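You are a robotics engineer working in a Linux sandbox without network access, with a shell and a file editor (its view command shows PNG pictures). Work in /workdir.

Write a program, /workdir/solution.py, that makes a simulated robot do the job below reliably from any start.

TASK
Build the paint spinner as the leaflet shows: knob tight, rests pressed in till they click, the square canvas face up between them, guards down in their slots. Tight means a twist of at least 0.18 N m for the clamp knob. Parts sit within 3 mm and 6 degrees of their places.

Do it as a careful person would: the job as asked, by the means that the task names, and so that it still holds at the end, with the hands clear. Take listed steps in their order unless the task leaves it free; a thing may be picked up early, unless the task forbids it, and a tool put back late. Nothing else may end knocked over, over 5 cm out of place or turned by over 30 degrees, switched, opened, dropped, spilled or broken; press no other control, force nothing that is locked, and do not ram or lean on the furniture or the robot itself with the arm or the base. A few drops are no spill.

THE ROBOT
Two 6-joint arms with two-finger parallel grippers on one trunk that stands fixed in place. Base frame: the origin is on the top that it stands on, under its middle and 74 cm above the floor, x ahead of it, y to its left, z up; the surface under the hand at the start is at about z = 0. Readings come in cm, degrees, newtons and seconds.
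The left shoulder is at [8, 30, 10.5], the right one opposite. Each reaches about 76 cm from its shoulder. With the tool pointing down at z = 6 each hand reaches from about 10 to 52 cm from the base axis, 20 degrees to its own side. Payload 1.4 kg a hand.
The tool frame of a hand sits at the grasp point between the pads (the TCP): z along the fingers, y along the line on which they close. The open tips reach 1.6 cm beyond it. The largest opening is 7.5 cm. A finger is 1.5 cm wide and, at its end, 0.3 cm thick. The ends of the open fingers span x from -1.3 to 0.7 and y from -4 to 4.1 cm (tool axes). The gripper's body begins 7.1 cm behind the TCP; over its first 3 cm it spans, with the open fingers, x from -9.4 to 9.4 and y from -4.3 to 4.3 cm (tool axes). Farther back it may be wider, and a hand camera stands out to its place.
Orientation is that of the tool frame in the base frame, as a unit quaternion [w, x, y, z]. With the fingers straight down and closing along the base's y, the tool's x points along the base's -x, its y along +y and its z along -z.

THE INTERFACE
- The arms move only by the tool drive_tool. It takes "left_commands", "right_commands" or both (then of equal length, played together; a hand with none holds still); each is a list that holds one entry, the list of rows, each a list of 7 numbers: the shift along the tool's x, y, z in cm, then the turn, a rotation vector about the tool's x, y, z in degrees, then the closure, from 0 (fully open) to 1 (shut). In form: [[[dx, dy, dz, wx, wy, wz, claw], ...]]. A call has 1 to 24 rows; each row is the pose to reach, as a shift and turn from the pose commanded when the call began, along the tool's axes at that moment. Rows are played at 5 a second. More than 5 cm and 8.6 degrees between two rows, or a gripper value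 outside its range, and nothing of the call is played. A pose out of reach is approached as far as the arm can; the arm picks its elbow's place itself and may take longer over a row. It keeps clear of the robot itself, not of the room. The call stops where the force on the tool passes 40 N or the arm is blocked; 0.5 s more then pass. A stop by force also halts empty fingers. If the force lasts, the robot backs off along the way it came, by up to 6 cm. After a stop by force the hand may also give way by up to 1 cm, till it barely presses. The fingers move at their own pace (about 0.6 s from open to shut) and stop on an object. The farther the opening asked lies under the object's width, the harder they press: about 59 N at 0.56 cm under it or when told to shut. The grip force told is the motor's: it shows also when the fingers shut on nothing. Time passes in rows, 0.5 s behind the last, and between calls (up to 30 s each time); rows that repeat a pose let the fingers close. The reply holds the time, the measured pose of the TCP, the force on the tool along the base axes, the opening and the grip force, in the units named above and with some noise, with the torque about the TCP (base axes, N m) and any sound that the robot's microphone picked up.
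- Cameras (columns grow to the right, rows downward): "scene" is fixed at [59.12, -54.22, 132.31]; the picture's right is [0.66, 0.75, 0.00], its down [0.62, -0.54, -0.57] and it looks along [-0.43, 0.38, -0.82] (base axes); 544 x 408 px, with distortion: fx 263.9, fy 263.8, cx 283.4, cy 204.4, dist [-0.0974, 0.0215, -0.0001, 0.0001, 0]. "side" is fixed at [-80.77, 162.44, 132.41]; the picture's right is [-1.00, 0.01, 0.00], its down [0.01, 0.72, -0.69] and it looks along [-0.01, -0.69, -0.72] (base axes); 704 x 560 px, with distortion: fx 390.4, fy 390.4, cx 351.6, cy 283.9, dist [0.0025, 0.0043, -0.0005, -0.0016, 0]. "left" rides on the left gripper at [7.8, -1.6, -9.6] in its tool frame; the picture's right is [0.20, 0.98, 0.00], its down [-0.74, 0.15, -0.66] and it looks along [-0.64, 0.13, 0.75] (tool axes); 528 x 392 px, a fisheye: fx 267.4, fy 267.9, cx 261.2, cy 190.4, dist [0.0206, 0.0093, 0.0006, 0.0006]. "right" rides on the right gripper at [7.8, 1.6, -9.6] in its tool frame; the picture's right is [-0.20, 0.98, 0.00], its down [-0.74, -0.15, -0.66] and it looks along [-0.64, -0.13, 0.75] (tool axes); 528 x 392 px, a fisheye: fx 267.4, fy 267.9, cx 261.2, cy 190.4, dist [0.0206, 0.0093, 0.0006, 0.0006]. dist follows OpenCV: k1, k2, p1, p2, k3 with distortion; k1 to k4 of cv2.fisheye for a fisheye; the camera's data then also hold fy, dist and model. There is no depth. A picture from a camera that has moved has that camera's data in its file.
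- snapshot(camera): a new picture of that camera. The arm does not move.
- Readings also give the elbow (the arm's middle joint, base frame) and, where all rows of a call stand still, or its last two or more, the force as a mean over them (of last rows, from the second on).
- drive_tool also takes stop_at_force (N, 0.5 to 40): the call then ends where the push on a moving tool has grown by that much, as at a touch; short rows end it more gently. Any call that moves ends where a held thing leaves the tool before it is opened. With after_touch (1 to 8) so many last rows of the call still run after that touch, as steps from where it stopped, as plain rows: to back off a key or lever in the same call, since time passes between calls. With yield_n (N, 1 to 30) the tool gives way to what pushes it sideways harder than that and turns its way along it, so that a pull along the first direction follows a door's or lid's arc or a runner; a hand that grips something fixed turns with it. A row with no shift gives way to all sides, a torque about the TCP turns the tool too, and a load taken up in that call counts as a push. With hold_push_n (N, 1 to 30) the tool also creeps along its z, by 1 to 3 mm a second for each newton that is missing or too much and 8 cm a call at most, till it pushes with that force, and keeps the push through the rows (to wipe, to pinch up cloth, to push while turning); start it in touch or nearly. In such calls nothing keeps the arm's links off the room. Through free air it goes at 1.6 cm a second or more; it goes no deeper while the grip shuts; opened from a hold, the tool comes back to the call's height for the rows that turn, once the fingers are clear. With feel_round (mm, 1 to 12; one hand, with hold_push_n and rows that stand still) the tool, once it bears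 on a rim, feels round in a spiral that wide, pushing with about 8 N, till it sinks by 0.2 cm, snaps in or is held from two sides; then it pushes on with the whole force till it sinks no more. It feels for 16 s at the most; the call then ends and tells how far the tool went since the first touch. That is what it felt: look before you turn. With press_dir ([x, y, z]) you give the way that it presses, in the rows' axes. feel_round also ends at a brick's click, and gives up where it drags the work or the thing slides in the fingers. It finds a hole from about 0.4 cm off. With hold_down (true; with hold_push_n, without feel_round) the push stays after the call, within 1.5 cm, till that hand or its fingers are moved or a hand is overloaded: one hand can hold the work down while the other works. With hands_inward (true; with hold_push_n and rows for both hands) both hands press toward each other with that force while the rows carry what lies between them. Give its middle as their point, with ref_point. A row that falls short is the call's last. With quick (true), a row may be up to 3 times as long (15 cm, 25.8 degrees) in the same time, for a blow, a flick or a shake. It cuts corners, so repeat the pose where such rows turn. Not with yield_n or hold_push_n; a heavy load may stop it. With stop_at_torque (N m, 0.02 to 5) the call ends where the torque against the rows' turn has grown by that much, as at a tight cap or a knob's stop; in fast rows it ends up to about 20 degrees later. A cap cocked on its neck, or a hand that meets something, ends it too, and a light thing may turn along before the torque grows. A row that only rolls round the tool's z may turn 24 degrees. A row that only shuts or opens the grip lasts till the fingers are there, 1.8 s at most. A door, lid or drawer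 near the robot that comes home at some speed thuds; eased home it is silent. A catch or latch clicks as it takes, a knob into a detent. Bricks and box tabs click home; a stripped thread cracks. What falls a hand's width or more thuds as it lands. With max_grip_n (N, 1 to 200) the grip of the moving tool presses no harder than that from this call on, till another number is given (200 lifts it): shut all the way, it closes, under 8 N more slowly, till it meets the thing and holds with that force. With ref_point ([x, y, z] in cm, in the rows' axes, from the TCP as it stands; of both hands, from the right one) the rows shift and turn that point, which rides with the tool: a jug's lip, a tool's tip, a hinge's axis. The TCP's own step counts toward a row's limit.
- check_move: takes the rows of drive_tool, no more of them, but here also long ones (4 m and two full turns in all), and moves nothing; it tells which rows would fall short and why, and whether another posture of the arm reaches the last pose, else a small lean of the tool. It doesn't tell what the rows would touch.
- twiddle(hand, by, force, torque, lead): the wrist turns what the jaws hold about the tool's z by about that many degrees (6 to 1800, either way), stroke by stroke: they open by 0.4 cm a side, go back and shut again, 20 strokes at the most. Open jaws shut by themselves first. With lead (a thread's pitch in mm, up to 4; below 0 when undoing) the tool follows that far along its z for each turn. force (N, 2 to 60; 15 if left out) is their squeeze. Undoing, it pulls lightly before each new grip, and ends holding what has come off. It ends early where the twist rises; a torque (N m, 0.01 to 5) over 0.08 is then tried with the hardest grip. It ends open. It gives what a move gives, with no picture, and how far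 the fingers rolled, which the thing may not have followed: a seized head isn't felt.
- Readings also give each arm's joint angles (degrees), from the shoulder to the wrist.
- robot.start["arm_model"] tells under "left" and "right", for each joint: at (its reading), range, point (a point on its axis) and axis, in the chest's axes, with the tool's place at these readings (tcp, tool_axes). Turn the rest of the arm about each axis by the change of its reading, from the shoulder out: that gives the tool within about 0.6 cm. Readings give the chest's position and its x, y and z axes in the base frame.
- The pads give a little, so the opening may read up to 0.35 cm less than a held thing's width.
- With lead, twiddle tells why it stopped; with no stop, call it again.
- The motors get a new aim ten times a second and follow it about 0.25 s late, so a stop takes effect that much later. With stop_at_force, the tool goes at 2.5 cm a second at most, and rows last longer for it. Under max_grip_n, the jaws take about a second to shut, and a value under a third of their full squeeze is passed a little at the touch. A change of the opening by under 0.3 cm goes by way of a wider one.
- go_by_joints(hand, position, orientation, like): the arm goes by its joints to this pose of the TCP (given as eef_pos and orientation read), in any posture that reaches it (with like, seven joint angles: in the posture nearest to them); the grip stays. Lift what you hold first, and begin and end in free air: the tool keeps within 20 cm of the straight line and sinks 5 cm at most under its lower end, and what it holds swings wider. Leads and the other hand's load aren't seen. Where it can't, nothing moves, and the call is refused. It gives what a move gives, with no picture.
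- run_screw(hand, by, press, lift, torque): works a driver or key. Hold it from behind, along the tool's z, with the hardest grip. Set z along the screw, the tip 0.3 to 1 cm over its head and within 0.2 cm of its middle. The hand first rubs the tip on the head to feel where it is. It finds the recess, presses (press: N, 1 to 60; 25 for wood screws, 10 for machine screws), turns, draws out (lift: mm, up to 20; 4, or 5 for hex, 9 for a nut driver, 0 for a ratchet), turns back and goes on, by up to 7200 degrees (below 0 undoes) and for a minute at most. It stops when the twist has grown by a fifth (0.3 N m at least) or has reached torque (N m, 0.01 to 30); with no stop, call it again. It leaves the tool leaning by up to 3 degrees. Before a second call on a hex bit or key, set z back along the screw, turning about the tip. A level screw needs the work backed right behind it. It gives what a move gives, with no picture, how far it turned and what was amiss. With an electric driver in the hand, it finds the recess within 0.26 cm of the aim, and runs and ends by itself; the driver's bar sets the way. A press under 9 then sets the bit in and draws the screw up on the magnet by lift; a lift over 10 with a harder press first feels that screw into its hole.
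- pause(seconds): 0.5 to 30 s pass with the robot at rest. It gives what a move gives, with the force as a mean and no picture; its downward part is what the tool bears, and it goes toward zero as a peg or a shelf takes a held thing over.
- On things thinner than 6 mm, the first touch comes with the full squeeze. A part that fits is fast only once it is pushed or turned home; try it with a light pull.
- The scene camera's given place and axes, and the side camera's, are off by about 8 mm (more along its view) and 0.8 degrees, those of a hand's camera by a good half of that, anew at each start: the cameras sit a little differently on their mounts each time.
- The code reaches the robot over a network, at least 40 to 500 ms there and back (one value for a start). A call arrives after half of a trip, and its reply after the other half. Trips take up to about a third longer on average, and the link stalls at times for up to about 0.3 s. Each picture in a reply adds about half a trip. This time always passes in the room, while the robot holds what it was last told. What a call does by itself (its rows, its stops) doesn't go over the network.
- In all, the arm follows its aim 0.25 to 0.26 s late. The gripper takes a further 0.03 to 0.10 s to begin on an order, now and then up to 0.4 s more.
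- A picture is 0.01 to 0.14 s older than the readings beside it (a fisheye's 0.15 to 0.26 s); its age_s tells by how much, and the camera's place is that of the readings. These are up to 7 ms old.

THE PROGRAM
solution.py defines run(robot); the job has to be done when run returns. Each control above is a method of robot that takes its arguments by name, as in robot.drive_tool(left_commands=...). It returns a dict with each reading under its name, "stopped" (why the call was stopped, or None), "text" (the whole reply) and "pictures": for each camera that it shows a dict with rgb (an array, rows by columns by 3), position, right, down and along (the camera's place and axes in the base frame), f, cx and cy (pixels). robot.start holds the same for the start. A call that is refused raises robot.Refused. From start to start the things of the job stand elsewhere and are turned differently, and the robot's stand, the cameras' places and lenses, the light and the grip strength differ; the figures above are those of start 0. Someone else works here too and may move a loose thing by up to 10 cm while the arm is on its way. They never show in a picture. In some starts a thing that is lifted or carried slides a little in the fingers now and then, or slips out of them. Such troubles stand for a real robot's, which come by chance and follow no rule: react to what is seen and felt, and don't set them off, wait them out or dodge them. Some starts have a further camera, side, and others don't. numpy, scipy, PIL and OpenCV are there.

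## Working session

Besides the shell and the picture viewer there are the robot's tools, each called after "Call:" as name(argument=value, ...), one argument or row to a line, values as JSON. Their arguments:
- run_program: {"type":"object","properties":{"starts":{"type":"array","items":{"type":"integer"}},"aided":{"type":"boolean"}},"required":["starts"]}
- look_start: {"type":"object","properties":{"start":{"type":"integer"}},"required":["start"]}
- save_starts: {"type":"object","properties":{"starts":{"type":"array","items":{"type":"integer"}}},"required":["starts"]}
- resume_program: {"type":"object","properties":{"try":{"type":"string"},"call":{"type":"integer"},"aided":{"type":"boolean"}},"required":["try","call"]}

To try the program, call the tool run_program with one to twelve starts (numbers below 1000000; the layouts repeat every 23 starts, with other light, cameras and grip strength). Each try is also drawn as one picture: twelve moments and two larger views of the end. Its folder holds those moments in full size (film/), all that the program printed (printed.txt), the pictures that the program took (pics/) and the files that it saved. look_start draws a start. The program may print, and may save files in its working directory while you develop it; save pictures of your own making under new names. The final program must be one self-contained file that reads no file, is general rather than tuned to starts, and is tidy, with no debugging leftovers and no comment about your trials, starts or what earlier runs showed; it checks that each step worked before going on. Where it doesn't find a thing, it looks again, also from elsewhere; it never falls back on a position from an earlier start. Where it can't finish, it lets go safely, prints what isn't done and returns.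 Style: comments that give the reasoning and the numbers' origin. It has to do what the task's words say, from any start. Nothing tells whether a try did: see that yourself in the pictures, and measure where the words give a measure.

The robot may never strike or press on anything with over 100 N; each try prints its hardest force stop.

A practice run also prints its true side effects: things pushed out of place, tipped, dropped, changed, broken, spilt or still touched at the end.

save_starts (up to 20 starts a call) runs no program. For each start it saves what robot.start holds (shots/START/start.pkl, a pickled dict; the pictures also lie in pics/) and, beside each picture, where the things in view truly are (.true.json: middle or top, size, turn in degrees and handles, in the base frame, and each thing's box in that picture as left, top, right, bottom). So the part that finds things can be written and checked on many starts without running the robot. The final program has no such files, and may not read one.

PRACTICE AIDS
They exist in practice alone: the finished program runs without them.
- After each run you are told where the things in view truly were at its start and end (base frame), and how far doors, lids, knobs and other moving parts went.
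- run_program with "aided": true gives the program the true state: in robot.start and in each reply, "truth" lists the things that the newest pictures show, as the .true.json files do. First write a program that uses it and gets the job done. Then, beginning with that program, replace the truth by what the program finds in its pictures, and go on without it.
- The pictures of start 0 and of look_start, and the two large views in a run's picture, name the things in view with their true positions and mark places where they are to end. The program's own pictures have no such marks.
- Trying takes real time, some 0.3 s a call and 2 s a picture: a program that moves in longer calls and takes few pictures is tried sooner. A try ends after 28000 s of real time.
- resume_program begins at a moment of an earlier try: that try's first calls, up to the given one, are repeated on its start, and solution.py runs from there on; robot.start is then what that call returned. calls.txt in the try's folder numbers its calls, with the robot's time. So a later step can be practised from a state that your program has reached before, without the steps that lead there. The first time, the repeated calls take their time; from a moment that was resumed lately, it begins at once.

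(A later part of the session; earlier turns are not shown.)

```bash
cd /workdir && cat dev/src/30_view.py dev/src/40_parts.py
```

```text
# ---------------------------------------------------------------- pictures

def pose_of_picture(picture):
    pose = shift(picture["position"])
    axes = np.array([picture["right"], picture["down"], picture["along"]]).T
    pose[:3, :3] = Rotation.from_matrix(axes).as_matrix()
    return pose


def sample(image, pixels):
    """Image values at a rows-by-columns array of fractional pixels."""
    p = pixels.astype(np.float32)
    return cv2.remap(image, p[..., 0], p[..., 1], cv2.INTER_LINEAR, borderMode=cv2.BORDER_CONSTANT)


class View:
    """A fisheye picture from a hand, and the true pose of the camera that took it."""

    def __init__(self, picture, arm, q):
        self.rgb, self.arm, self.q, self.width = picture["rgb"], arm, q, arm.width
        self.focal = np.array([picture["f"], picture["fy"]])
        self.centre = np.array([picture["cx"], picture["cy"]])
        self.lens = np.r_[np.array(picture["dist"])[::-1], 1]
        self.smooth = cv2.GaussianBlur(self.rgb.astype(np.uint16) * 64, (0, 0), 0.6)
        self.update_pose()

    def update_pose(self):
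        self.pose = self.arm.tool(self.q) @ self.arm.mount()
        self.clear = self.clear_of_hand(self.width)
        # How far (cm) the camera may be from that pose: what the calibration leaves.
        self.doubt = 0.15

    @property
    def eye(self):
        return self.pose[:3, 3]

    def pixels(self, points, pose=None):
        p = place(inverse(self.pose if pose is None else pose), points)
        r = np.hypot(p[..., 0], p[..., 1]) + 1e-9
        angle = np.arctan2(r, p[..., 2])
        return p[..., :2] * (angle * np.polyval(self.lens, angle ** 2) / r)[..., None] * self.focal + self.centre

    def rays(self, pixels):
        m = (np.asarray(pixels, float) - self.centre) / self.focal
        angle = bent = norm(m) + 1e-9
        for _ in range(5):
            angle = bent / np.polyval(self.lens, angle ** 2)
        local = np.concatenate([m * (np.sin(angle) / bent)[..., None], np.cos(angle)[..., None]], -1)
        return local @ self.pose[:3, :3].T

    def at_height(self, pixels, z):
        rays = self.rays(pixels)
        return self.eye + rays * ((z - self.eye[2]) / np.minimum(rays[..., 2], -0.02))[..., None]

    def clear_of_hand(self, opening):
        """1 where the picture shows neither its black corners nor the hand itself."""
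        clear = np.zeros(self.rgb.shape[:2], np.uint8)
        cv2.circle(clear, tuple(int(c) for c in self.centre), int(1.1 * self.focal[0]), 1, -1)
        mount, y = self.arm.mount(), opening / 2
        # Cross-sections of a finger: z, x of its back edge, thickness.
        cuts = [(1.6, -0.75, 0.33), (-1.25, -3.1, 0.8), (-5.2, -6.5, 2.6), (-7.3, -7, 2.6)]
        shapes = [np.array([(x, s * (y + t), z) for z, back, thick in pair
                            for x, t in ((0.58, 0), (0.58, thick), (back, 0), (back, 0.3))])
                  for s in (-1, 1) for pair in zip(cuts, cuts[1:])]
        shapes.append(grid([0.6, -3], np.linspace(-5, 5, 9), [-6.3, -12]))
        for corners in shapes:
            hull = cv2.convexHull(np.round(self.pixels(corners, mount)).astype(np.int32))
            cv2.fillConvexPoly(clear, hull, 0)
        return cv2.erode(clear, np.ones((5, 5), np.uint8), borderValue=0)

    def shows(self, points, pose=None):
        p = np.round(self.pixels(points, pose)).astype(int)
        rows, columns = self.clear.shape
        return self.clear[np.clip(p[..., 1], 0, rows - 1), np.clip(p[..., 0], 0, columns - 1)] > 0

    def likeness(self, tint, colours):
        logs = np.log(colours + 8)
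        r, b = (logs[..., k] - logs[..., 1] - cast for k, cast in zip((0, 2), self.arm.colour_cast))
        return TINTS[tint](r, b, colours[..., 1])

    def plan(self, image, frame, half, scale):
        """`image` laid out on the x-y plane of `frame`, `scale` px to the cm, rows along x."""
        axis = np.arange(-half, half, 1 / scale)
        coarse = np.linspace(axis[0], axis[-1], 41)
        pixels = self.pixels(place(frame, grid(coarse, coarse, [0]))).reshape(41, 41, 2).astype(np.float32)
        index = grid(*[np.linspace(0, 40, len(axis))] * 2).T.reshape(2, len(axis), -1)
        pixels = np.stack([ndimage.map_coordinates(pixels[..., k], index, order=1) for k in (0, 1)], -1)
        return sample(image, pixels), sample(self.clear, pixels) > 0


# ------------------------------------------------------------- calibration

# The straight edges of the right hand's fingers that its camera sees in outline, triangulated
# from pictures at several openings: two ends (tool frame, fingers shut), which finger, and on
# which side (in y) the air is. The left hand is the mirror image.
FINGER_EDGES = [
    ((0.57, -0.38, 1.00), (0.60, -0.75, -1.25), -1, -1), ((0.60, -0.75, -1.25), (0.57, -2.34, -4.97), -1, -1),
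    ((0.57, -2.34, -4.97), (0.40, -2.51, -7.15), -1, -1), ((0.51, 0.40, 1.06), (0.54, 0.79, -1.21), 1, 1),
    ((0.54, 0.79, -1.21), (0.55, 2.58, -5.50), 1, 1), ((0.55, 2.58, -5.50), (0.49, 2.58, -6.45), 1, 1),
    ((0.51, -0.06, 1.60), (-0.71, 0.02, 1.34), -1, 1), ((-0.71, 0.02, 1.34), (-5.34, -0.25, -3.86), -1, 1),
    ((0.51, 0.06, 1.60), (-0.71, -0.02, 1.34), 1, -1), ((-0.71, -0.02, 1.34), (-5.34, 0.25, -3.86), 1, -1)]

# The spinner base in its own frame (origin on the bench under the pin), measured from pictures.
TRAY_Z, SEAT_Z, PIN_TOP = 1.3, 2.5, 5.5
BASE_HALF, POST_INNER, POST_TOP, SLOT_AT = 12.8, 10.1, 7.5, 11.8
# The paint marks printed on its tray, as the leaflet also shows them: x, y and area.
MARKS = np.array([
    (10.87, -3.58, 0.59), (8.62, 1.97, 1.09), (8.74, -1.47, 0.10), (8.13, -4.33, 0.10), (5.69, 7.01, 1.16),
    (6.40, -5.43, 0.42), (6.51, -2.91, 0.12), (4.54, 0.23, 0.42), (3.85, -1.03, 0.13), (3.02, 5.37, 0.11),
    (3.01, -5.80, 0.12), (2.74, -10.31, 0.41), (0.15, 6.36, 1.05), (-0.84, -5.93, 2.39), (-2.79, 4.98, 0.25),
    (-2.92, -7.05, 0.24), (-4.21, -11.41, 0.42), (-4.85, -9.70, 0.17), (-7.57, -5.16, 0.09),
    (-9.11, 4.47, 0.12), (-11.51, 7.20, 0.52)])
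MARK_POINTS = np.c_[MARKS[:, :2], np.full(len(MARKS), TRAY_Z)]


def measure_fingers(view):
    """Where the camera sits relative to the open fingers, from their dark outline.
    Returns the mount's error and a matrix that weighs deviations from it, or None."""
    mirror = np.array([1, -SIDE[view.arm.hand], 1])
    points, along, air = [], [], []
    for a, b, finger, side in FINGER_EDGES:
        a, b = np.array(a), np.array(b)
        for share in np.linspace(0.15, 0.82, int(2 * norm(b - a)) + 2):
            points.append(mirror * (a + share * (b - a) + [0, finger * view.width / 2, 0]))
            along.append(mirror * (b - a))
            air.append(side * mirror[1])
    points, air, nominal = np.array(points), np.array(air), camera_mount(view.arm.hand)
    tangents = unit(view.pixels(points + 0.01 * np.array(along), nominal) - view.pixels(points, nominal))
    normals = np.c_[tangents[:, 1], -tangents[:, 0]] * air[:, None]
    grey = view.rgb.astype(np.float32).mean(2)
    soft = cv2.GaussianBlur(np.log(grey + 10), (0, 0), 2)
    shifts = grid(*[np.arange(-1.5, 1.51, 0.15)] * 3)
    tried = view.pixels(points, nominal @ shift(shifts))
    contrast = np.minimum(sample(soft, tried + 3 * normals) - sample(soft, tried - 3 * normals), 0.6)
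    error = np.r_[shifts[contrast.sum(1).argmax()], 0, 0, 0]
    for reach in (8, 5, 3, 2):
        at, steps = view.pixels(points, nominal @ twist(error)), np.arange(-reach, reach + 0.01, 0.2)
        profile = sample(grey, at[:, None] + steps[:, None] * normals[:, None])
        found = at + normals * steps[ndimage.gaussian_filter1d(profile, 4, order=1).argmax(1), None]

        def misses(e):
            return ((view.pixels(points, nominal @ twist(e)) - found) * normals).sum(1)

        fit = least_squares(lambda e: np.r_[misses(e), 0.3 * e / ERROR_SPREAD[MOUNT_ERROR]], error,
                            loss="cauchy", f_scale=reach / 4)
        error = fit.x
    if np.mean(np.abs(misses(error)) < 0.8) < 0.75:
        return None
    # The outline itself is known to about 0.3 mm and 0.15 degree.
    spread = 0.25 * inverse(fit.jac.T @ fit.jac) + np.diag([0.03] * 3 + [0.15] * 3) ** 2
    return error, inverse(np.linalg.cholesky(spread))


def measure_colour_cast(views, base):
    """How far a camera's colours are off, from the bench's wood in front of and beside the base."""
    points = place(base, grid(np.arange(-32, 12), np.arange(-40, 40), [0]))
    colours = np.vstack([sample(view.rgb, view.pixels(points)[None])[0, view.shows(points)] for view in views])
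    logs = np.log(colours[(colours.max(1) < 245) & (colours[:, 1] > 110)] + 8.0)
    offsets, cast = logs[:, [0, 2]] - logs[:, [1]] - WOOD, np.zeros(2)
    for radius in (0.3, 0.14, 0.1, 0.07):
        cast = np.median(offsets[norm(offsets - cast) < radius], 0)
    return cast


def find_spots(view, frame, half, scale):
    """Bright spots on a blue-grey ground about the origin of `frame`: places (base frame) and areas."""
    plan, shown = view.plan(view.rgb, frame, half, scale)
    ground = cv2.medianBlur(plan, int(2.1 * scale) * 2 + 1).astype(np.float32)
    excess = cv2.GaussianBlur((plan - ground).max(2), (0, 0), 0.8)
    spoilt = ~shown | (plan.sum(2) < 0.6 * ground.sum(2)) | (ground[..., 2] < ground[..., 0])
    labels = ndimage.label(excess > 15)[0]
    spots = []
    for number, box in enumerate(ndimage.find_objects(labels), 1):
        box = tuple(slice(max(s.start - 4, 0), s.stop + 4) for s in box)
        inside = labels[box] == number
        peak = excess[box][inside].max()
        if peak < 25 or max(inside.shape) > 4 * scale or spoilt[box][ndimage.binary_dilation(inside, iterations=3)].any():
            continue
        weight = np.clip((excess[box] / peak - 0.3) / 0.4, 0, 1) * inside
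        middle = (np.array(ndimage.center_of_mass(weight)) + [box[0].start, box[1].start]) / scale - half
        spots.append([*place(frame, np.r_[middle, 0]), weight.sum() / scale ** 2])
    spots = np.reshape(spots, (-1, 4))
    return spots[:, :3], spots[:, 3]


def guess_base(view):
    """The rough pose of the base, from any two spots that could be two of its larger marks."""
    ahead = view.at_height([view.centre[0], 90], TRAY_Z)
    spots, areas = find_spots(view, shift(ahead), 30, 9)
    best, best_score = None, 5.5
    for i, j in itertools.combinations(np.flatnonzero(MARKS[:, 2] > 0.55), 2):
        span = MARK_POINTS[j] - MARK_POINTS[i]
        like = [np.flatnonzero(np.abs(np.log(areas / MARKS[k, 2])) < 0.6) for k in (i, j)]
        for a, b in itertools.product(*like):
            if abs(norm(spots[b] - spots[a]) / norm(span) - 1) < 0.12:
                pose = (upright((spots[a] + spots[b]) / 2, heading(spots[b] - spots[a]) - heading(span))
                        @ shift(-(MARK_POINTS[i] + MARK_POINTS[j]) / 2))
                gaps = norm(place(pose, MARK_POINTS)[:, None] - spots).min(1)
                score = np.exp(-(gaps / 0.6) ** 2).sum()
                if score > best_score:
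                    best, best_score = pose, score
    return best


class Sighting:
    """The base as one picture shows it: its pose in the camera's frame, and how sure that is."""

    def __init__(self, view, seen, information, marks):
        self.view, self.seen, self.information, self.marks = view, seen, information, marks


def sight_base(view, base, slack=(0.2, 0.3), least=4):
    """Fits the marks to the spots in a picture. `slack` is how far (cm, degrees) the base may
    seem off `base`. Returns None unless at least `least` marks fit to a pixel."""
    seen, taken = inverse(view.pose) @ base, view.pose
    prior, error = np.repeat(slack, 3), np.zeros(6)
    for gate in (0.8, 0.5, 0.3) if slack[0] > 0.5 else (0.55,):
        view.pose = base @ inverse(seen @ twist(error))
        spots, areas = find_spots(view, base @ shift(TRAY_Z * UP), 13, 13)
        pixels, view.pose = view.pixels(spots), taken
        if len(spots) < least:
            return None
        gaps = norm(place(base, MARK_POINTS)[:, None] - spots)
        nearest = gaps.argmin(1)
        # A mark that is partly hidden has the wrong area, and its middle would mislead.
        used = (gaps.min(1) < gate) & (np.abs(areas[nearest] - MARKS[:, 2]) < 0.13 + 0.17 * MARKS[:, 2])

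        def misses(e):
            return view.pixels(MARK_POINTS[used], inverse(seen @ twist(e))) - pixels[nearest[used]]

        while True:
            if used.sum() < min(least, 6):
                return None
            error, information = solve(lambda e: np.r_[misses(e).ravel() / 0.25, e / prior], error)
            off = norm(misses(error))
            if off.max() < 0.8:
                break
            used[np.flatnonzero(used)[off.argmax()]] = False
    if used.sum() < least:
        return None
    return Sighting(view, seen @ twist(error), information - np.diag(0.99 / prior ** 2), used.sum())


def calibrate(arm, fingers, sightings, base, base_is_known):
    """Sets the arm's errors so that all its sightings show the base in one place; returns that
    place. The first arm to be calibrated settles where the base is, and the second goes by it."""
    q = np.array([s.view.q for s in sightings])
    # Gear play and the age of a picture leave about 0.7 mm and 0.15 degree that no model explains.
    play = np.diag([0.07] * 3 + [0.15] * 3) ** 2
    weights = [inverse(np.linalg.cholesky(inverse(s.information) + play)) for s in sightings]

    def moved_base(x):
        return base @ upright([x[-3], x[-2], 0], x[-1])

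    def residuals(x):
        errors = x[:-3]
        expected = inverse(arm.frames(q, errors)[-1] @ arm.mount(errors)) @ moved_base(x)
        misses = [w @ untwist(inverse(s.seen) @ e) for w, s, e in zip(weights, sightings, expected)]
        return np.concatenate(misses + [errors / ERROR_SPREAD, fingers[1] @ (errors[MOUNT_ERROR] - fingers[0]),
                                        x[-3:] / (0.001 if base_is_known else 20)])

    x = solve(residuals, np.r_[arm.errors, 0, 0, 0], 3)[0]
    arm.errors = x[:-3]
    return moved_base(x)



# --------------------------------------------------------------- the parts

def ramp(value, low, high):
    return np.clip((value - low) / (high - low), 0, 1)


# How much a colour is like a part's, from r = ln(red / green), b = ln(blue / green) and the
# brightness. The limits lie between the part under glare and the wood of bench and board.
WOOD = np.array([0.14, -0.25])
TINTS = {
    "wood": lambda r, b, light: ramp(np.hypot(r - WOOD[0], 0.8 * (b - WOOD[1] + 0.03)), 0.14, 0.09),
    "red": lambda r, b, light: ramp(np.minimum(r + 2 * b, r - 2.5 * b), 0.02, 0.18),
    "orange": lambda r, b, light: ramp(np.minimum(r + 0.5 * b - 0.15, -b - 0.12), 0, 0.12),
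    "yellow": lambda r, b, light: ramp(np.minimum(-b - r - 0.22, 4 * r), 0, 0.22),
    "blue": lambda r, b, light: ramp(np.minimum(b, 0.25 - r), 0.15, 0.28),
    "teal": lambda r, b, light: ramp(-r - 2 * np.abs(b + 0.05), 0.08, 0.25),
    "pale": lambda r, b, light: ramp(np.abs(b - r + 0.04), 0.22, 0.1) * ramp(light, 50, 90),
    "brown": lambda r, b, light: ramp(r, 0.19, 0.27) * ramp(np.abs(r + b + 0.1), 0.35, 0.25),
    "white": lambda r, b, light: ramp(b - r, -0.22, -0.08) * ramp(light, 110, 170),
    "black": lambda r, b, light: ramp(b - r, -0.28, -0.14) * ramp(b - r, 0.2, 0.08) * ramp(light, 160, 120),
    "any": lambda r, b, light: np.ones_like(light)}


def ring(radius, z, x=0.0):
    angles = np.linspace(0, 2 * np.pi, 28, endpoint=False)
    return np.c_[np.cos(angles), np.sin(angles), 0 * angles] * radius / np.cos(np.pi / 28) + [x, 0, z]


def lathe(*profile):
    return np.vstack([ring(radius, z) for radius, z in profile])


class Kind:
    """A kind of part. Its origin is the middle of its body's underside; `size` is that body's and
    `pins` are (radius, from, to) of what stands out along z. It is recognised by the outline of
    convex `pieces` of one tint, with `holes` as (rim, the way that it faces in z). It stands at
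    one of the `levels`: mostly on the bench, or 1.2 cm higher on the board or on one of the arms."""

    def __init__(self, name, count, size, tint, pieces, holes=(), pins=(), turns=None, reversible=False,
                 levels=(0, 1.2)):
        self.name, self.count, self.size, self.tint = name, count, np.array(size), tint
        self.pieces, self.holes, self.pins = pieces, holes, pins
        self.turns, self.reversible, self.levels = turns, reversible, levels
        self.is_round = turns is None
        self.middle = self.size[2] / 2 * UP

    def outline(self, eye):
        """Points along the outline as seen from `eye` (all in the part's frame), the outline's
        direction there, with the part on its right, and whether it is that of a hole."""
        along = unit(self.middle - eye)
        right = unit(np.cross(along, [0.01, 0.02, 1]))
        axes = np.array([right, np.cross(along, right), along])

        def flat(points):
            p = (points - eye) @ axes.T
            return (p[:, :2] / np.maximum(p[:, 2:], 0.5)).astype(np.float32)

        shapes = self.pieces + [rim for rim, way in self.holes if way * unit(eye - rim[0])[2] > 0.3]
        hulls = [shape[cv2.convexHull(flat(shape), returnPoints=False)[:, 0]] for shape in shapes]
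        found = []
        for number, hull in enumerate(hulls):
            is_hole = number >= len(self.pieces)
            sides = np.roll(hull, -1, 0) - hull
            counts = np.maximum(np.ceil(norm(sides) / 0.5), 3 if len(hull) < 9 else 1).astype(int)
            side = np.repeat(np.arange(len(hull)), counts)
            share = (np.arange(len(side)) - (np.cumsum(counts) - counts)[side] + 0.5) / counts[side]
            points = hull[side] + share[:, None] * sides[side]
            keep = np.ones(len(points), bool)
            for other in [] if is_hole else hulls[:number] + hulls[number + 1:len(self.pieces)]:
                corners = flat(other)
                edges, offsets = unit(np.roll(corners, -1, 0) - corners), flat(points)[:, None] - corners
                keep &= (edges[:, 0] * offsets[..., 1] - edges[:, 1] * offsets[..., 0]).min(1) < -0.002
            found.append(np.c_[points, unit(sides[side]) * (-1 if is_hole else 1), np.full(len(side), is_hole)][keep])
        found = np.vstack(found)
        return found[:, :3], found[:, 3:6], found[:, 6] > 0

    def balls(self):
        """The part as balls (x, y, z, radius), for keeping it clear while it is carried."""
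        radius = np.clip(self.size.min() / 2, 0.2, 0.8)
        reach = self.size / 2 - radius
        centres = grid(*[np.linspace(-r, r, int(np.ceil(r / 1.3)) + 1) for r in reach])
        if self.is_round:
            centres[:, :2] = unit(centres[:, :2]) * reach[0]
        pins = [(0, 0, z, r) for r, low, high in self.pins for z in (low + r, high - r)]
        return np.array([(*(centre + self.middle), radius) for centre in centres] + pins)

    def resting(self, point, axis, level):
        """The pose of a round part over `point` that touches the ground at `level`, its axis as given."""
        slant = np.arccos(np.clip(axis[2], -1, 1))
        height = level + self.size[0] / 2 * np.sin(slant) + self.middle[2] * abs(axis[2])
        return upright([*point[:2], height], heading(axis)) @ turn(1, np.degrees(slant)) @ shift(-self.middle)

    def turned_over(self, pose):
        return pose @ shift(2 * self.middle) @ turn(0, 180)


# Sizes as measured in close pictures from the hands.
HOLE_AT = 7.08
END_HOLES = [(ring(0.32, 1.2, x), 1) for x in (-HOLE_AT, HOLE_AT)]
ARM_ENDS = [grid([1.35 * s, 8.4 * s], [-1.3, 1.3], [0, 1.2]) for s in (-1, 1)]
BEARING = Kind("bearing", 2, (2.6, 2.6, 0.8), "red", [ring(1.08, 0.8)], [(ring(0.762, 0.8), 1)], reversible=True)
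SPACER = Kind("spacer", 1, (1.75, 1.75, 1.4), "yellow", [lathe((0.87, 0), (0.87, 1.4))],
              [(ring(0.545, 1.4), 1)], reversible=True)
HUB = Kind("hub", 1, (4, 4, 3.6), "pale", [ring(2, 3.6), lathe((0.4, 3.6), (0.4, 6.1))], pins=[(0.4, 3.6, 6.2)])
BLACK_ARM = Kind("black arm", 1, (16.8, 2.6, 1.2), "black", ARM_ENDS + [grid([-1.35, 1.35], [-1.3, 1.3], [0, 0.6])],
                 END_HOLES + [(ring(0.44, 0.6), 1)], turns=2)
ORANGE_ARM = Kind("orange arm", 1, (16.8, 2.6, 1.2), "orange",
                  ARM_ENDS + [grid([-1.35, 1.35], [-1.3, 1.3], [0.6, 1.2])], END_HOLES + [(ring(0.44, 1.2), 1)], turns=2)
KNOB = Kind("knob", 1, (3.15, 3.15, 1.9), "blue", [lathe((1.57, 0), (1.57, 1.68), (1.33, 1.9))], [(ring(0.45, 0), -1)])
REST = Kind("rest", 4, (2.8, 2.8, 1.6), "yellow", [lathe((1.4, 0), (1.4, 1.6)), lathe((0.5, 1.6), (0.5, 2.1), (0.27, 2.8))],
            pins=[(0.3, -0.9, 0), (0.5, 1.6, 2.8)])
CANVAS = Kind("canvas", 1, (12.7, 12.7, 1.8), "teal", [grid([-6.35, 6.35], [-6.35, 6.35], [0, 1.8])], turns=4,
              levels=[3.3])
GUARD = Kind("guard", 4, (21.6, 0.4, 13), "white", [grid([-10.3, 10.3], [-0.2, 0.2], [13])], turns=2, levels=[1])
# In the stand a guard is told by its bright top edge. Once it is free, its whole outline counts.
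GUARD_FACE = Kind("guard", 4, GUARD.size, "any", [grid([-10.8, 10.8], [-0.2, 0.2], [0, 13])], turns=2)
BOARD = Kind("board", 1, (17.5, 17.5, 1.2), "brown", [grid([-8.73, 8.73], [-8.73, 8.73], [0, 1.2])], turns=4, levels=[0])
KINDS = [GUARD, CANVAS, BOARD, ORANGE_ARM, BLACK_ARM, HUB, REST, KNOB, BEARING, SPACER]


def trace(kind, pose, view, reach, screens=()):
    """Looks for the part's edges within `reach` pixels of where `pose` puts them. Returns the
    outline's points, their normals in the picture, how far out the edges lie, how well each one
    fits, and the share of the outline that shows."""
    eye = place(inverse(pose), view.eye)
    face = kind.turned_over(np.eye(4)) if kind.reversible and eye[2] < kind.middle[2] else np.eye(4)
    points, directions, is_hole = kind.outline(place(face, eye))
    points, directions = place(face, points), directions @ face[:3, :3].T
    keep = view.shows(place(pose, points))
    for solid in screens:
        keep &= ~solid.hides(view.eye, place(pose, points))
    if keep.sum() < 8:
        return None
    points, directions, is_hole = points[keep], directions[keep], is_hole[keep, None]
    at = view.pixels(place(pose, points))
    tangents = unit(view.pixels(place(pose, points + 0.01 * directions)) - at)
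    normals = np.c_[tangents[:, 1], -tangents[:, 0]]
    # Profiles across the outline in quarter pixels; a side's colour is taken 1.5 px off the edge.
    steps = np.arange(-int(4 * reach) - 6, int(4 * reach) + 7) / 4
    colours = sample(view.smooth, at[:, None] + steps[:, None] * normals[:, None]).astype(np.float32) / 64
    like, light = view.likeness(kind.tint, colours), colours.mean(2) + 20
    if kind is BEARING:
        # Its red seal lies between steel rings that may be dark or glaring, so only redness counts.
        colours = colours @ np.array([[1], [-1.7], [0.7]], np.float32) * 2
    slope = (4 * norm(ndimage.gaussian_filter1d(colours, 2.5, axis=1, order=1, mode="nearest"))
             / light.mean(1, keepdims=True))[:, 6:-6]
    drop = np.clip(like[:, :-12] - like[:, 12:], 0, 1)
    darker = ramp(light[:, :-12] / light[:, 12:], 1.03, 1.3)
    expected = np.maximum(drop, np.where(is_hole, darker * (kind is not BEARING), 0.4 * like[:, :-12]))
    steps, rows = steps[6:-6], np.arange(len(points))
    best = (np.sqrt(slope) * (0.2 + expected) * (1 - 0.5 * (steps / reach) ** 2)).argmax(1)
    # The tint tells which edge it is, and the steepest slope nearby where exactly that lies.
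    best = np.where(np.abs(steps - steps[best, None]) <= 1, slope, 0).argmax(1)
    merit = ramp(slope[rows, best], 0.01, 0.06) * (0.15 + 0.85 * ramp(expected[rows, best], 0, 0.6))
    return points, normals, steps[best], merit, keep.mean()


def fit_part(kind, pose, views, spread, reaches=(5, 3, 2), screens=()):
    """Moves a part's outline onto its edges in one or more pictures. `spread` says how far it may be
    from `pose`: cm along and degrees about its own axes. Returns the pose, and from 0 to 1 how well
    it fits. Of several cameras each may be off by its `doubt`, and blur may swell an outline."""
    start, slips = pose, np.zeros((len(views), 4))
    prior = np.r_[spread, np.ravel([[view.doubt if len(views) > 1 else 1e-3] * 3 + [0.3] for view in views])]
    about = shift(kind.middle)
    for reach in (*reaches, 0):
        moved = np.r_[untwist(inverse(start @ about) @ pose @ about), slips.ravel()]
        information, gradient = np.diag(prior ** -2), moved / prior ** 2
        score, weight = 0.0, 1e-6
        for i, view in enumerate(views):
            seen = shift(slips[i, :3]) @ pose
            traced = trace(kind, seen, view, reach or 2.5, screens)
            if traced is None:
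                continue
            points, normals, offsets, merit, shown = traced
            score += shown * np.mean(merit / (1 + (offsets / 1.2) ** 4))
            weight += shown
            moves = view.pixels(place(seen, points + 0.01 * np.eye(4, 3)[:, None]))
            pulls = ((moves[:3] - moves[3]) * normals).sum(2).T / 0.01
            jac = np.zeros((len(points), len(prior)))
            jac[:, :6] = np.c_[pulls, np.radians(np.cross(points - kind.middle, pulls))]
            jac[:, 6 + 4 * i:10 + 4 * i] = np.c_[pulls @ pose[:3, :3].T, np.ones(len(points))]
            misses, noise = offsets - slips[i, 3], 0.3 * max(reach, 1)
            trust = merit / (noise ** 2 + 0.36 * misses ** 2)
            information += jac.T @ (jac * trust[:, None])
            gradient -= jac.T @ (misses * trust)
        if reach:
            step = -np.linalg.solve(information, gradient)
            pose = pose @ about @ twist(step[:6]) @ inverse(about)
            slips += step[6:].reshape(-1, 4)
    return pose, score / weight - 0.015 * np.sum((moved / prior)[6:] ** 2) / (4 * len(views) + 1)


PLAN_SCALE = 3


def plan_of(views, tint, xs, ys, z, screens=()):
    """How much the ground at height z has a tint, as the mean of the pictures that show it."""
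    points = grid(xs, ys, [z])
    total, weights = np.zeros(len(points)), np.full(len(points), 5.0)
    for view in views:
        near = np.flatnonzero(norm(points - view.eye) < min(60, 2.2 * (view.eye[2] - z)))
        near = near[view.shows(points[near])]
        for solid in screens:
            near = near[~solid.hides(view.eye, points[near])]
        columns, rows = np.round(view.pixels(points[near])).astype(int).T
        weight = np.minimum(view.focal[0] / norm(points[near] - view.eye), 12) ** 2
        total[near] += weight * view.likeness(tint, view.smooth[rows, columns] / np.float32(64))
        weights[near] += weight
    return (total / weights).reshape(len(xs), -1).astype(np.float32), weights.reshape(len(xs), -1) > 6


def likely_places(kind, views, low, high, count, screens=(), taken=()):
    """Upright poses outside the solids `taken` at which the pictures show a patch of the part's tint
    and size, best first."""
    xs, ys = (np.arange(a, b, 1 / PLAN_SCALE) for a, b in zip(low, high))
    half = np.abs(kind.pieces[0][:, :2]).max(0)
    span = np.arange(-int((norm(half) + 1.3) * PLAN_SCALE), int((norm(half) + 1.3) * PLAN_SCALE) + 1) / PLAN_SCALE
    options, responses = [], []
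    for level in kind.levels:
        plan = plan_of(views, kind.tint, xs, ys, level + kind.pieces[0][:, 2].mean(), screens)[0]
        for yaw in [0] if kind.is_round else np.arange(0, 360 / kind.turns, 2 if kind is GUARD else 4):
            body = Solid(turn(2, yaw), [*half, 9], kind.is_round)
            gap = body.distance(grid(span, span, [0])).reshape(len(span), -1)
            inside, around = gap < 0.05, (gap > 0.5) & (gap < 1.3)
            stencil = inside / inside.sum() - around / around.sum()
            responses.append(cv2.filter2D(plan, -1, stencil, borderType=cv2.BORDER_REPLICATE))
            options.append((level, yaw))
    best, which = np.max(responses, 0), np.argmax(responses, 0)
    for solid in taken:
        best[solid.distance(grid(xs, ys, [solid.pose[2, 3]])).reshape(best.shape) < 0.4] = 0
    poses = []
    while len(poses) < count and best.max() > 0.03:
        i, j = np.unravel_index(best.argmax(), best.shape)
        level, yaw = options[which[i, j]]
        poses.append(upright([xs[i], ys[j], level], yaw))
        best[Solid(poses[-1], [*half, 9]).distance(grid(xs, ys, [0])).reshape(best.shape) < 1.2] = 0
    return poses
```

```bash
cd /workdir && cat dev/src/50_bench.py
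```

```text
# ------------------------------------------------------------ looking round

class Thing:
    """One part, and how well its pictures fitted."""
    numbers = itertools.count(100)

    def __init__(self, kind, pose, score):
        self.kind, self.pose, self.score = kind, pose, score
        self.name = f"{kind.name} {next(self.numbers)}"
        self.is_sure = self.is_built_in = False

    @property
    def middle(self):
        return place(self.pose, self.kind.middle)


class Bench:
    """What is known of the bench, its walls and the things on it, and how to learn more."""

    def __init__(self, robot):
        self.robot = robot
        # Until the bench has been looked over, all that is lower than the guards counts as
        # taken, and the walls as standing just beyond where the hands start.
        self.solids = {
            "bench": Solid.spanning([-200, -200, -50], [200, 200, 0]),
            "unseen": Solid.spanning([14, -200, 0], [200, 200, 14.5]),
            "camera mast": Solid.spanning([-14, -5.5, 0], [5.5, 5.5, 70]),
            "leaflets": Solid.spanning([53, -200, 0], [200, 200, 200])}
        self.left, self.right = self.arms = [Arm(robot, hand, self.solids) for hand in SIDE]
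        self.left.other, self.right.other = self.right, self.left
        self.set_wall(self.right.tool()[1, 3] - 9)
        self.views, self.base, self.fingers = [], None, {}
        self.things, self.mistaken, self.last_seen = [], [], {}
        self.sightings = {arm: [] for arm in self.arms}
        self.rng = np.random.default_rng(1)

    def set_wall(self, y):
        self.wall_y = y
        self.solids["side wall"] = Solid.spanning([-200, -300, 0], [200, y, 200])

    def look(self, arm):
        self.views.append(arm.look())
        return self.views[-1]

    def raise_hands(self):
        """Straight up first, since a hand may start between two guards. The wrist's stop
        allows that height only with the tool leaning outward."""
        for arm in self.arms:
            tool = arm.tool()
            toward = heading(tool[:3, 3] - arm.foot)
            arm.straight(shift([*tool[:2, 3], 21]) @ hand_down(heading(-tool[:3, 0]), 24, toward), 1.5)
            arm.travel(self.parking(arm))

    def parking(self, arm):
        """Folded up over its own shoulder and turned aside, as far as the wall allows."""
        swing = 25 if arm is self.left else -np.clip(1.8 * (arm.foot[1] - self.wall_y - 14), 0, 45)
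        return np.array([swing, -25, 90, 80, 0, 0.0])

    def park(self, arm):
        if np.abs(arm.aim - self.parking(arm)).max() > 3:
            arm.travel(self.parking(arm))

    def go(self, arm, q, opening=None, rest=0, then=()):
        """Travels to a posture. The other arm gives way first, if it is near that or the ones to follow."""
        if arm.other.gap_to(*arm.balls(np.array([q, *then]))).min() < 3:
            self.park(arm.other)
        way = arm.find_way(q, opening, 2.5)
        if not way:
            self.park(arm.other)
        arm.travel(q, opening, rest, way)

    def measure_hand(self, arm):
        for lean in (0, -25, 25):
            if lean:
                arm.travel(self.parking(arm) + [0, 0, 0, -15, 0, lean])
            self.fingers[arm] = measure_fingers(self.look(arm))
            if self.fingers[arm]:
                arm.errors[MOUNT_ERROR] = self.fingers[arm][0]
                return
        raise Trouble(f"the {arm.hand} camera does not show its fingers")

    def viewpoints(self, arm, count=5000):
        """Random postures that are well clear of everything and look down, with their cameras."""
        q = self.rng.uniform([-100, -35, 25, 35, -50, -114], [100, 55, 125, 86, 50, 114], (count, 6))
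        cameras = arm.tool(q) @ arm.mount()
        good = place(cameras, [0, -0.4, 0.9])[:, 2] - cameras[:, 2, 3] < -0.65
        q, cameras = q[good], cameras[good]
        good = (arm.clearance(q, 0.5) > 2.5) & (arm.tool(q)[:, 2, 3] > 11)
        return q[good], cameras[good]

    @staticmethod
    def sharpness(view, cameras, points):
        """Pixels to the cm on level ground, in the foreshortened direction; 0 where not shown."""
        sight = cameras[..., None, :3, 3] - points
        return view.shows(points, cameras) * view.focal[0] * sight[..., 2] / norm(sight) ** 2

    def look_over(self, arm, points, wanted):
        """Takes the picture that best covers `points`, each weighed by `wanted`."""
        q, cameras = self.viewpoints(arm)
        sharp = self.sharpness(self.narrow_view[arm], cameras, points)
        gain = np.clip((sharp - 4) / 3, 0, 1) @ wanted / (1 + np.abs(q - arm.q).max(1) / 300)
        arm.travel(q[gain.argmax()], 0.5, 2)
        return self.look(arm)

    def find_base(self, arm):
        points = grid([32, 38, 44], np.arange(-34, 10, 4), [TRAY_Z])
        wanted = np.ones(len(points))
        for _ in range(8):
            view = self.look_over(arm, points, wanted)
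            guess = guess_base(view)
            sighting = guess is not None and sight_base(view, guess, (3, 5), 9)
            if sighting:
                self.sightings[arm].append(sighting)
                return flattened(view.pose @ sighting.seen)
            wanted[view.shows(points)] *= 0.4
        raise Trouble("the spinner base is not to be seen")

    def calibrate_arm(self, arm):
        """Looks at the base from seven postures, as unlike each other as can be."""
        is_known, sightings = self.base is not None, self.sightings[arm]
        if not is_known:
            self.base = self.find_base(arm)
        taken = [arm.q]
        for _ in range(14):
            q, cameras = self.viewpoints(arm, 12000)
            good = (self.sharpness(self.narrow_view[arm], cameras, place(self.base, MARK_POINTS)) - 3).clip(0, 3).sum(1)
            q = q[good >= min(0.85 * good.max(), np.sort(good)[-25])]
            unlike = norm((q[:, None] - taken) * [2, 1, 1, 1.5, 1.5, 0.7]).min(1)
            taken.append(q[(unlike - 0.15 * np.abs(q - arm.q).max(1)).argmax()])
            arm.travel(taken[-1], 0.5, 3)
            view = self.look(arm)
            guess = self.base if len(sightings) >= 3 else guess_base(view)
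            sighting = guess is not None and sight_base(view, guess, (3, 5), 8)
            if sighting:
                sightings.append(sighting)
                self.base = calibrate(arm, self.fingers[arm], sightings, self.base, is_known)
            if len(sightings) == 7:
                break
        if len(sightings) < 4:
            raise Trouble(f"the {arm.hand} camera does not make out the base")
        for view in self.views:
            view.update_pose()
        arm.colour_cast = measure_colour_cast([s.view for s in sightings], self.base)

    def get_ready(self):
        self.raise_hands()
        self.narrow_view = {}
        for arm in (self.right, self.left):
            self.measure_hand(arm)
            self.narrow_view[arm] = View(self.robot.start["pictures"][arm.hand], arm, arm.q)
            self.narrow_view[arm].clear = self.narrow_view[arm].clear_of_hand(0.5)

    # The room

    def find_wall(self):
        """The side wall is no nearer than the bench's wood has been seen to go."""
        ys = np.arange(self.wall_y + 8, -130, -1.0)
        wood = plan_of(self.views, "wood", np.arange(0, 55.0), ys, 0)[0]
        is_bench = ndimage.maximum_filter1d((wood > 0.6).sum(0) >= 10, 3, origin=-1)
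        self.set_wall(min(self.wall_y, ys[is_bench.argmin()] + 1.5))

    def find_leaflets(self):
        """Leaflets lean back by about 30 degrees wherever the far side of the bench shows no wood.
        Their feet are in one line, where the wood gives way to paper, 18 cm before the wall."""
        xs, ys = np.arange(44, 66, 0.5), np.arange(self.wall_y, 90, 1.0)
        wood, seen = plan_of(self.views, "wood", xs, ys, 0, self.screens())
        paper = plan_of(self.views, "white", xs, ys, 0, self.screens())[0]
        is_bare = ~ndimage.binary_opening((wood[xs > 58] > 0.5).mean(0) < 0.4, np.ones(10))
        evidence = ((wood - paper) * seen)[:, ~is_bare].sum(1)
        foot = min(xs[np.cumsum(evidence + 1).argmax()], 58)
        del self.solids["leaflets"]
        self.solids["back wall"] = Solid.spanning([foot + 17, -200, 0], [200, 200, 200])
        for number, (run,) in enumerate(ndimage.find_objects(ndimage.label(~is_bare)[0])):
            self.solids[f"leaflet {number}"] = Solid.spanning(
                [0, ys[run][0] - 2, -1], [25, ys[run][-1] + 2, 32], shift([foot - 0.5, 0, 0]) @ turn(1, 25))

    def add_base(self):
        solids = self.solids
        solids["tray"] = Solid.spanning([-BASE_HALF, -BASE_HALF, 0], [BASE_HALF, BASE_HALF, TRAY_Z], self.base)
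        solids["seat"] = Solid(self.base @ shift(UP), [1.5, 1.5, SEAT_Z - 1.15], True)
        solids["pin"] = Solid(self.base @ shift(PIN_TOP / 2 * UP), [0.5, 0.5, PIN_TOP / 2], True)
        for side in range(4):
            frame = self.base @ turn(2, 90 * side)
            solids[f"rim {side}"] = Solid.spanning([11, -BASE_HALF, 0], [BASE_HALF, BASE_HALF, 2.7], frame)
            solids[f"post {side}"] = Solid.spanning([POST_INNER, POST_INNER, 0], [BASE_HALF, BASE_HALF, POST_TOP], frame)

    def move_base(self, base):
        """The base has been shifted, and with it all that is built onto it."""
        note('BASE MOVED', untwist(inverse(self.base) @ base))
        base = flattened(base)
        for thing in [thing for thing in self.things if thing.is_built_in]:
            self.put(thing, base @ inverse(self.base) @ thing.pose)
        self.base = base
        self.add_base()

    def screens(self, but="nothing"):
        """The solids that are large enough to hide a part from a camera."""
        names = ("guard", "canvas", "stand", "post", "rim", "hub", "camera mast")
        return [solid for name, solid in self.solids.items() if name.startswith(names) and not name.startswith(but)]

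    def cover(self, arm, count, near=None):
        """Takes pictures of the bench, or of the part of it `near` some places, till all of it has been seen twice."""
        for _ in range(count):
            points = grid(np.arange(4, 60, 3), np.arange(self.wall_y - 5, 42, 3), [0.5])
            times = np.zeros(len(points))
            for view in self.views:
                is_hidden = np.any([solid.hides(view.eye, points) for solid in self.screens()], 0)
                times += ramp(self.sharpness(view, view.pose, points), 4, 7) * np.where(is_hidden, 0.25, 1)
            wanted = np.clip(2 - times, 0, 2) ** 2 * (norm(points - arm.foot) < norm(points - arm.other.foot) + 8)
            if near is not None:
                wanted *= cdist(points[:, :2], near[:, :2]).min(1) < 13
            if wanted.sum() < (40 if near is None else 8):
                break
            self.park(arm.other)
            self.look_over(arm, points, wanted)
            self.find_wall()

    def survey(self):
        self.get_ready()
        for arm in (self.right, self.left):
            self.park(arm.other)
            self.calibrate_arm(arm)
            self.add_base()
            self.find_wall()
            self.cover(arm, 10 if arm is self.right else 7)
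        self.take_stock()

    def take_stock(self):
        for kind in KINDS:
            self.recognise(kind)
        self.find_leaflets()
        guards, canvases = self.loose(GUARD), self.loose(CANVAS)
        if guards:
            middle = np.mean([guard.middle for guard in guards], 0)
            self.solids["stand"] = Solid(upright([*middle[:2], 2], heading(guards[0].pose[:3, 0])), [6.3, 7.7, 2])
        for canvas in canvases:
            self.solids["pedestal"] = Solid(shift([*canvas.middle[:2], 1.6]), [3.1, 3.1, 1.6], True)
        # What else lies about, such as another kit's parts, is flat and is only to be flown over.
        del self.solids["unseen"]
        self.solids["clutter"] = Solid.spanning([-200, -200, -50], [200, 200, 2.2])

    # The parts

    def loose(self, kind):
        return [thing for thing in self.things if thing.kind is kind and not thing.is_built_in]

    def built(self, *kinds):
        return [thing for kind in kinds for thing in self.things if thing.kind is kind and thing.is_built_in]

    def put(self, thing, pose):
        """Notes where a thing is; with None, that it is no longer there."""
        for name in [name for name in self.solids if name.startswith(thing.name)]:
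            del self.solids[name]
        self.things = [other for other in self.things if other is not thing]
        if pose is not None:
            kind, thing.pose = thing.kind, pose
            self.things.append(thing)
            self.solids[thing.name] = Solid(pose @ shift(kind.middle), kind.size / 2, kind.is_round)
            for radius, low, high in kind.pins:
                self.solids[f"{thing.name} {low}"] = Solid(
                    pose @ shift((low + high) / 2 * UP), [radius, radius, (high - low) / 2], True)

    def ground_under(self, point):
        """The height of what a small part over this point would stand on."""
        supports = [solid for name, solid in self.solids.items() if name.startswith(("board", "tray")) or " arm" in name]
        return max([0] + [round(2 * solid.half[2], 1) for solid in supports
                          if solid.distance(np.r_[point[:2], 0.6]) < 0])

    def best_fit(self, kind, pose, views, reaches):
        """Fits a part standing upright. A round one that fits badly so is tried leaning and lying too."""
        screens, fits = self.screens(kind.name), []
        levels = kind.levels if len(kind.levels) == 1 else {0, self.ground_under(pose[:3, 3]) or 1.2}
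        for level, along in grid(sorted(levels), np.arange(-2.4, 2.5, 0.6) if kind is GUARD else [0]):
            start = shift((level - pose[2, 3]) * UP) @ pose @ shift([along, 0, 0])
            fitted, score = fit_part(kind, start, views, [1, 1, 0.02, 0.05, 0.05, 5], reaches, screens)
            hovers = kind.is_round and abs(level - self.ground_under(fitted[:3, 3])) > 0.5
            fits.append((fitted, score - 0.15 * hovers - 0.05 * (level == 1.2 and not kind.is_round)))
        pose, score = max(fits, key=lambda fit: fit[1])
        if kind.is_round and 0.2 < score < 0.8:
            slants = (45, 90) if kind.reversible else (40, 90, 180)
            axes = {tuple(np.round(hand_down(0, 180 - slant, yaw)[:3, 2], 3) + 0) for slant, yaw in grid(slants, range(0, 360, 45))}
            for axis in sorted(axes):
                start = kind.resting(pose[:3, 3], np.array(axis), 0.3 * pose[2, 3])
                fit = fit_part(kind, start, views, [0.7, 0.7, 0.7, 20, 20, 1], reaches, screens)
                if fit[1] > score + 0.06 and place(fit[0], kind.middle)[2] > kind.middle[2] - 0.2:
                    fits.append(fit)
        pose, score = max(fits, key=lambda fit: fit[1])
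        return kind.turned_over(pose) if kind.reversible and tilt(pose) > 90 else pose, score

    def recognise(self, kind):
        """Picks the parts of a kind that are still missing out of the pictures at hand."""
        missing = kind.count - sum(thing.kind is kind for thing in self.things)
        taken = [self.solids[thing.name] for thing in self.things if thing.kind.tint == kind.tint]
        taken += [Solid(shift(point), [1.2, 1.2, 1], True) for other, point in self.mistaken if other is kind]
        found = []
        for pose in likely_places(kind, self.views, (-2, self.wall_y - 2), (66, 46), missing + (9 if kind is SPACER else 3),
                                  self.screens(kind.name), taken):
            face = place(pose, kind.pieces[0].mean(0) * UP)
            views = [view for view in self.views if view.shows(face)
                     and not any(solid.hides(view.eye, face) for solid in self.screens(kind.name))]
            views.sort(key=lambda view: norm(view.eye - face) / (0.2 + view.shows(place(pose, kind.pieces[0])).mean()))
            found.append(Thing(kind, *self.best_fit(kind, pose, views[:5], (5, 3, 2))))
            if sum(thing.score > 0.8 for thing in found) >= missing:
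                break
        for thing in sorted(found, key=lambda thing: -thing.score):
            is_new = all(norm(thing.middle - other.middle) > 1.5 for other in self.things if other.kind is kind)
            if missing and is_new and thing.score > 0.35:
                thing.is_sure = thing.score > 0.78 and tilt(thing.pose) < 5
                self.put(thing, thing.pose)
                missing -= 1
        note(kind.name, *['%.2f%s' % (t.score, '*' * (t in self.things)) for t in found])

    def camera_postures(self, arm, point, near, far, ignore=(), count=5000):
        """Random free postures whose camera has `point` in the open part of its picture."""
        draw = self.rng.uniform
        tools = hand_down(draw(-180, 180, count), draw(0, 75, count), draw(-180, 180, count))
        cameras = tools @ arm.mount()
        in_picture = unit(np.c_[draw(-0.45, 0.45, count), draw(-0.45, -0.3, count), np.ones(count)])
        rays = (cameras[:, :3, :3] @ in_picture[..., None])[..., 0]
        eyes = point - rays * draw(near, far, (count, 1))
        tools[:, :3, 3] = eyes - cameras[:, :3, 3]
        q = arm.joints_for(tools)
        good = np.flatnonzero(room_in_joints(q) > 3)[:900]
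        if len(good):
            good = good[arm.clearance(q[good], 0.5, ignore=ignore) > 2.5]
        return q[good], eyes[good]

    def inspect(self, thing):
        """Three close pictures from unlike sides settle what a thing is and how it lies.
        From straight above, the ceiling light would glare on it."""
        kind, views = thing.kind, []
        arm = min(self.arms, key=lambda arm: norm(thing.middle - arm.foot) + 15 * SIDE[arm.hand])
        q, eyes = self.camera_postures(arm, thing.middle, 13 + kind.size[0] / 2, 30, ["other arm"])
        corners = place(thing.pose, kind.balls()[:, :3])
        cost = norm(eyes - thing.middle) / 5 + np.abs(unit(eyes - thing.middle)[:, 2] - 0.75) * 6
        cost += [10 * np.any([solid.hides(eye, corners) for solid in self.screens(kind.name)], 0).mean() for eye in eyes]
        for _ in range(3 if len(q) else 0):
            best = (cost + np.abs(q - arm.q).max(1) / 150).argmin()
            cost += 3 * (unit(eyes - thing.middle) @ unit(eyes[best] - thing.middle)).clip(0) ** 2
            self.go(arm, q[best], 0.5, 3)
            views.append(self.look(arm))
        start = upright(thing.middle * [1, 1, 0], heading(thing.pose[:3, 0]))
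        pose, thing.score = self.best_fit(kind, start, views, (12, 8, 5, 3, 2))
        thing.is_sure = thing.score > 0.6
        self.put(thing, pose if thing.is_sure else None)
        if not thing.is_sure:
            self.mistaken.append((kind, thing.middle))
        note('inspect', thing.name, thing.score, place(pose, kind.middle), tilt(pose))

    def lose(self, thing, places):
        """A part has gone from its place, so the pictures taken so far no longer count."""
        self.put(thing, None)
        self.views, self.mistaken = [], []
        self.last_seen[thing.kind] = np.array(places)

    def find(self, kind):
        """A loose part of this kind whose place is sure. One that is missing is looked for in the
        pictures at hand, then around where it was last, then all over the bench, and there once more."""
        for search in range(6):
            for thing in sorted(self.loose(kind), key=lambda thing: (not thing.is_sure, -thing.score)):
                if not thing.is_sure:
                    self.inspect(thing)
                if thing.is_sure:
                    return thing
            if search == 4:
                self.views, self.mistaken = [], []
            if search in (2, 4) or search == 0 and kind in self.last_seen:
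                for arm in (self.right, self.left):
                    self.cover(arm, 10 if search else 4, None if search else self.last_seen[kind])
            self.recognise(kind)
        raise Trouble(f"no {kind.name} is to be seen")
```

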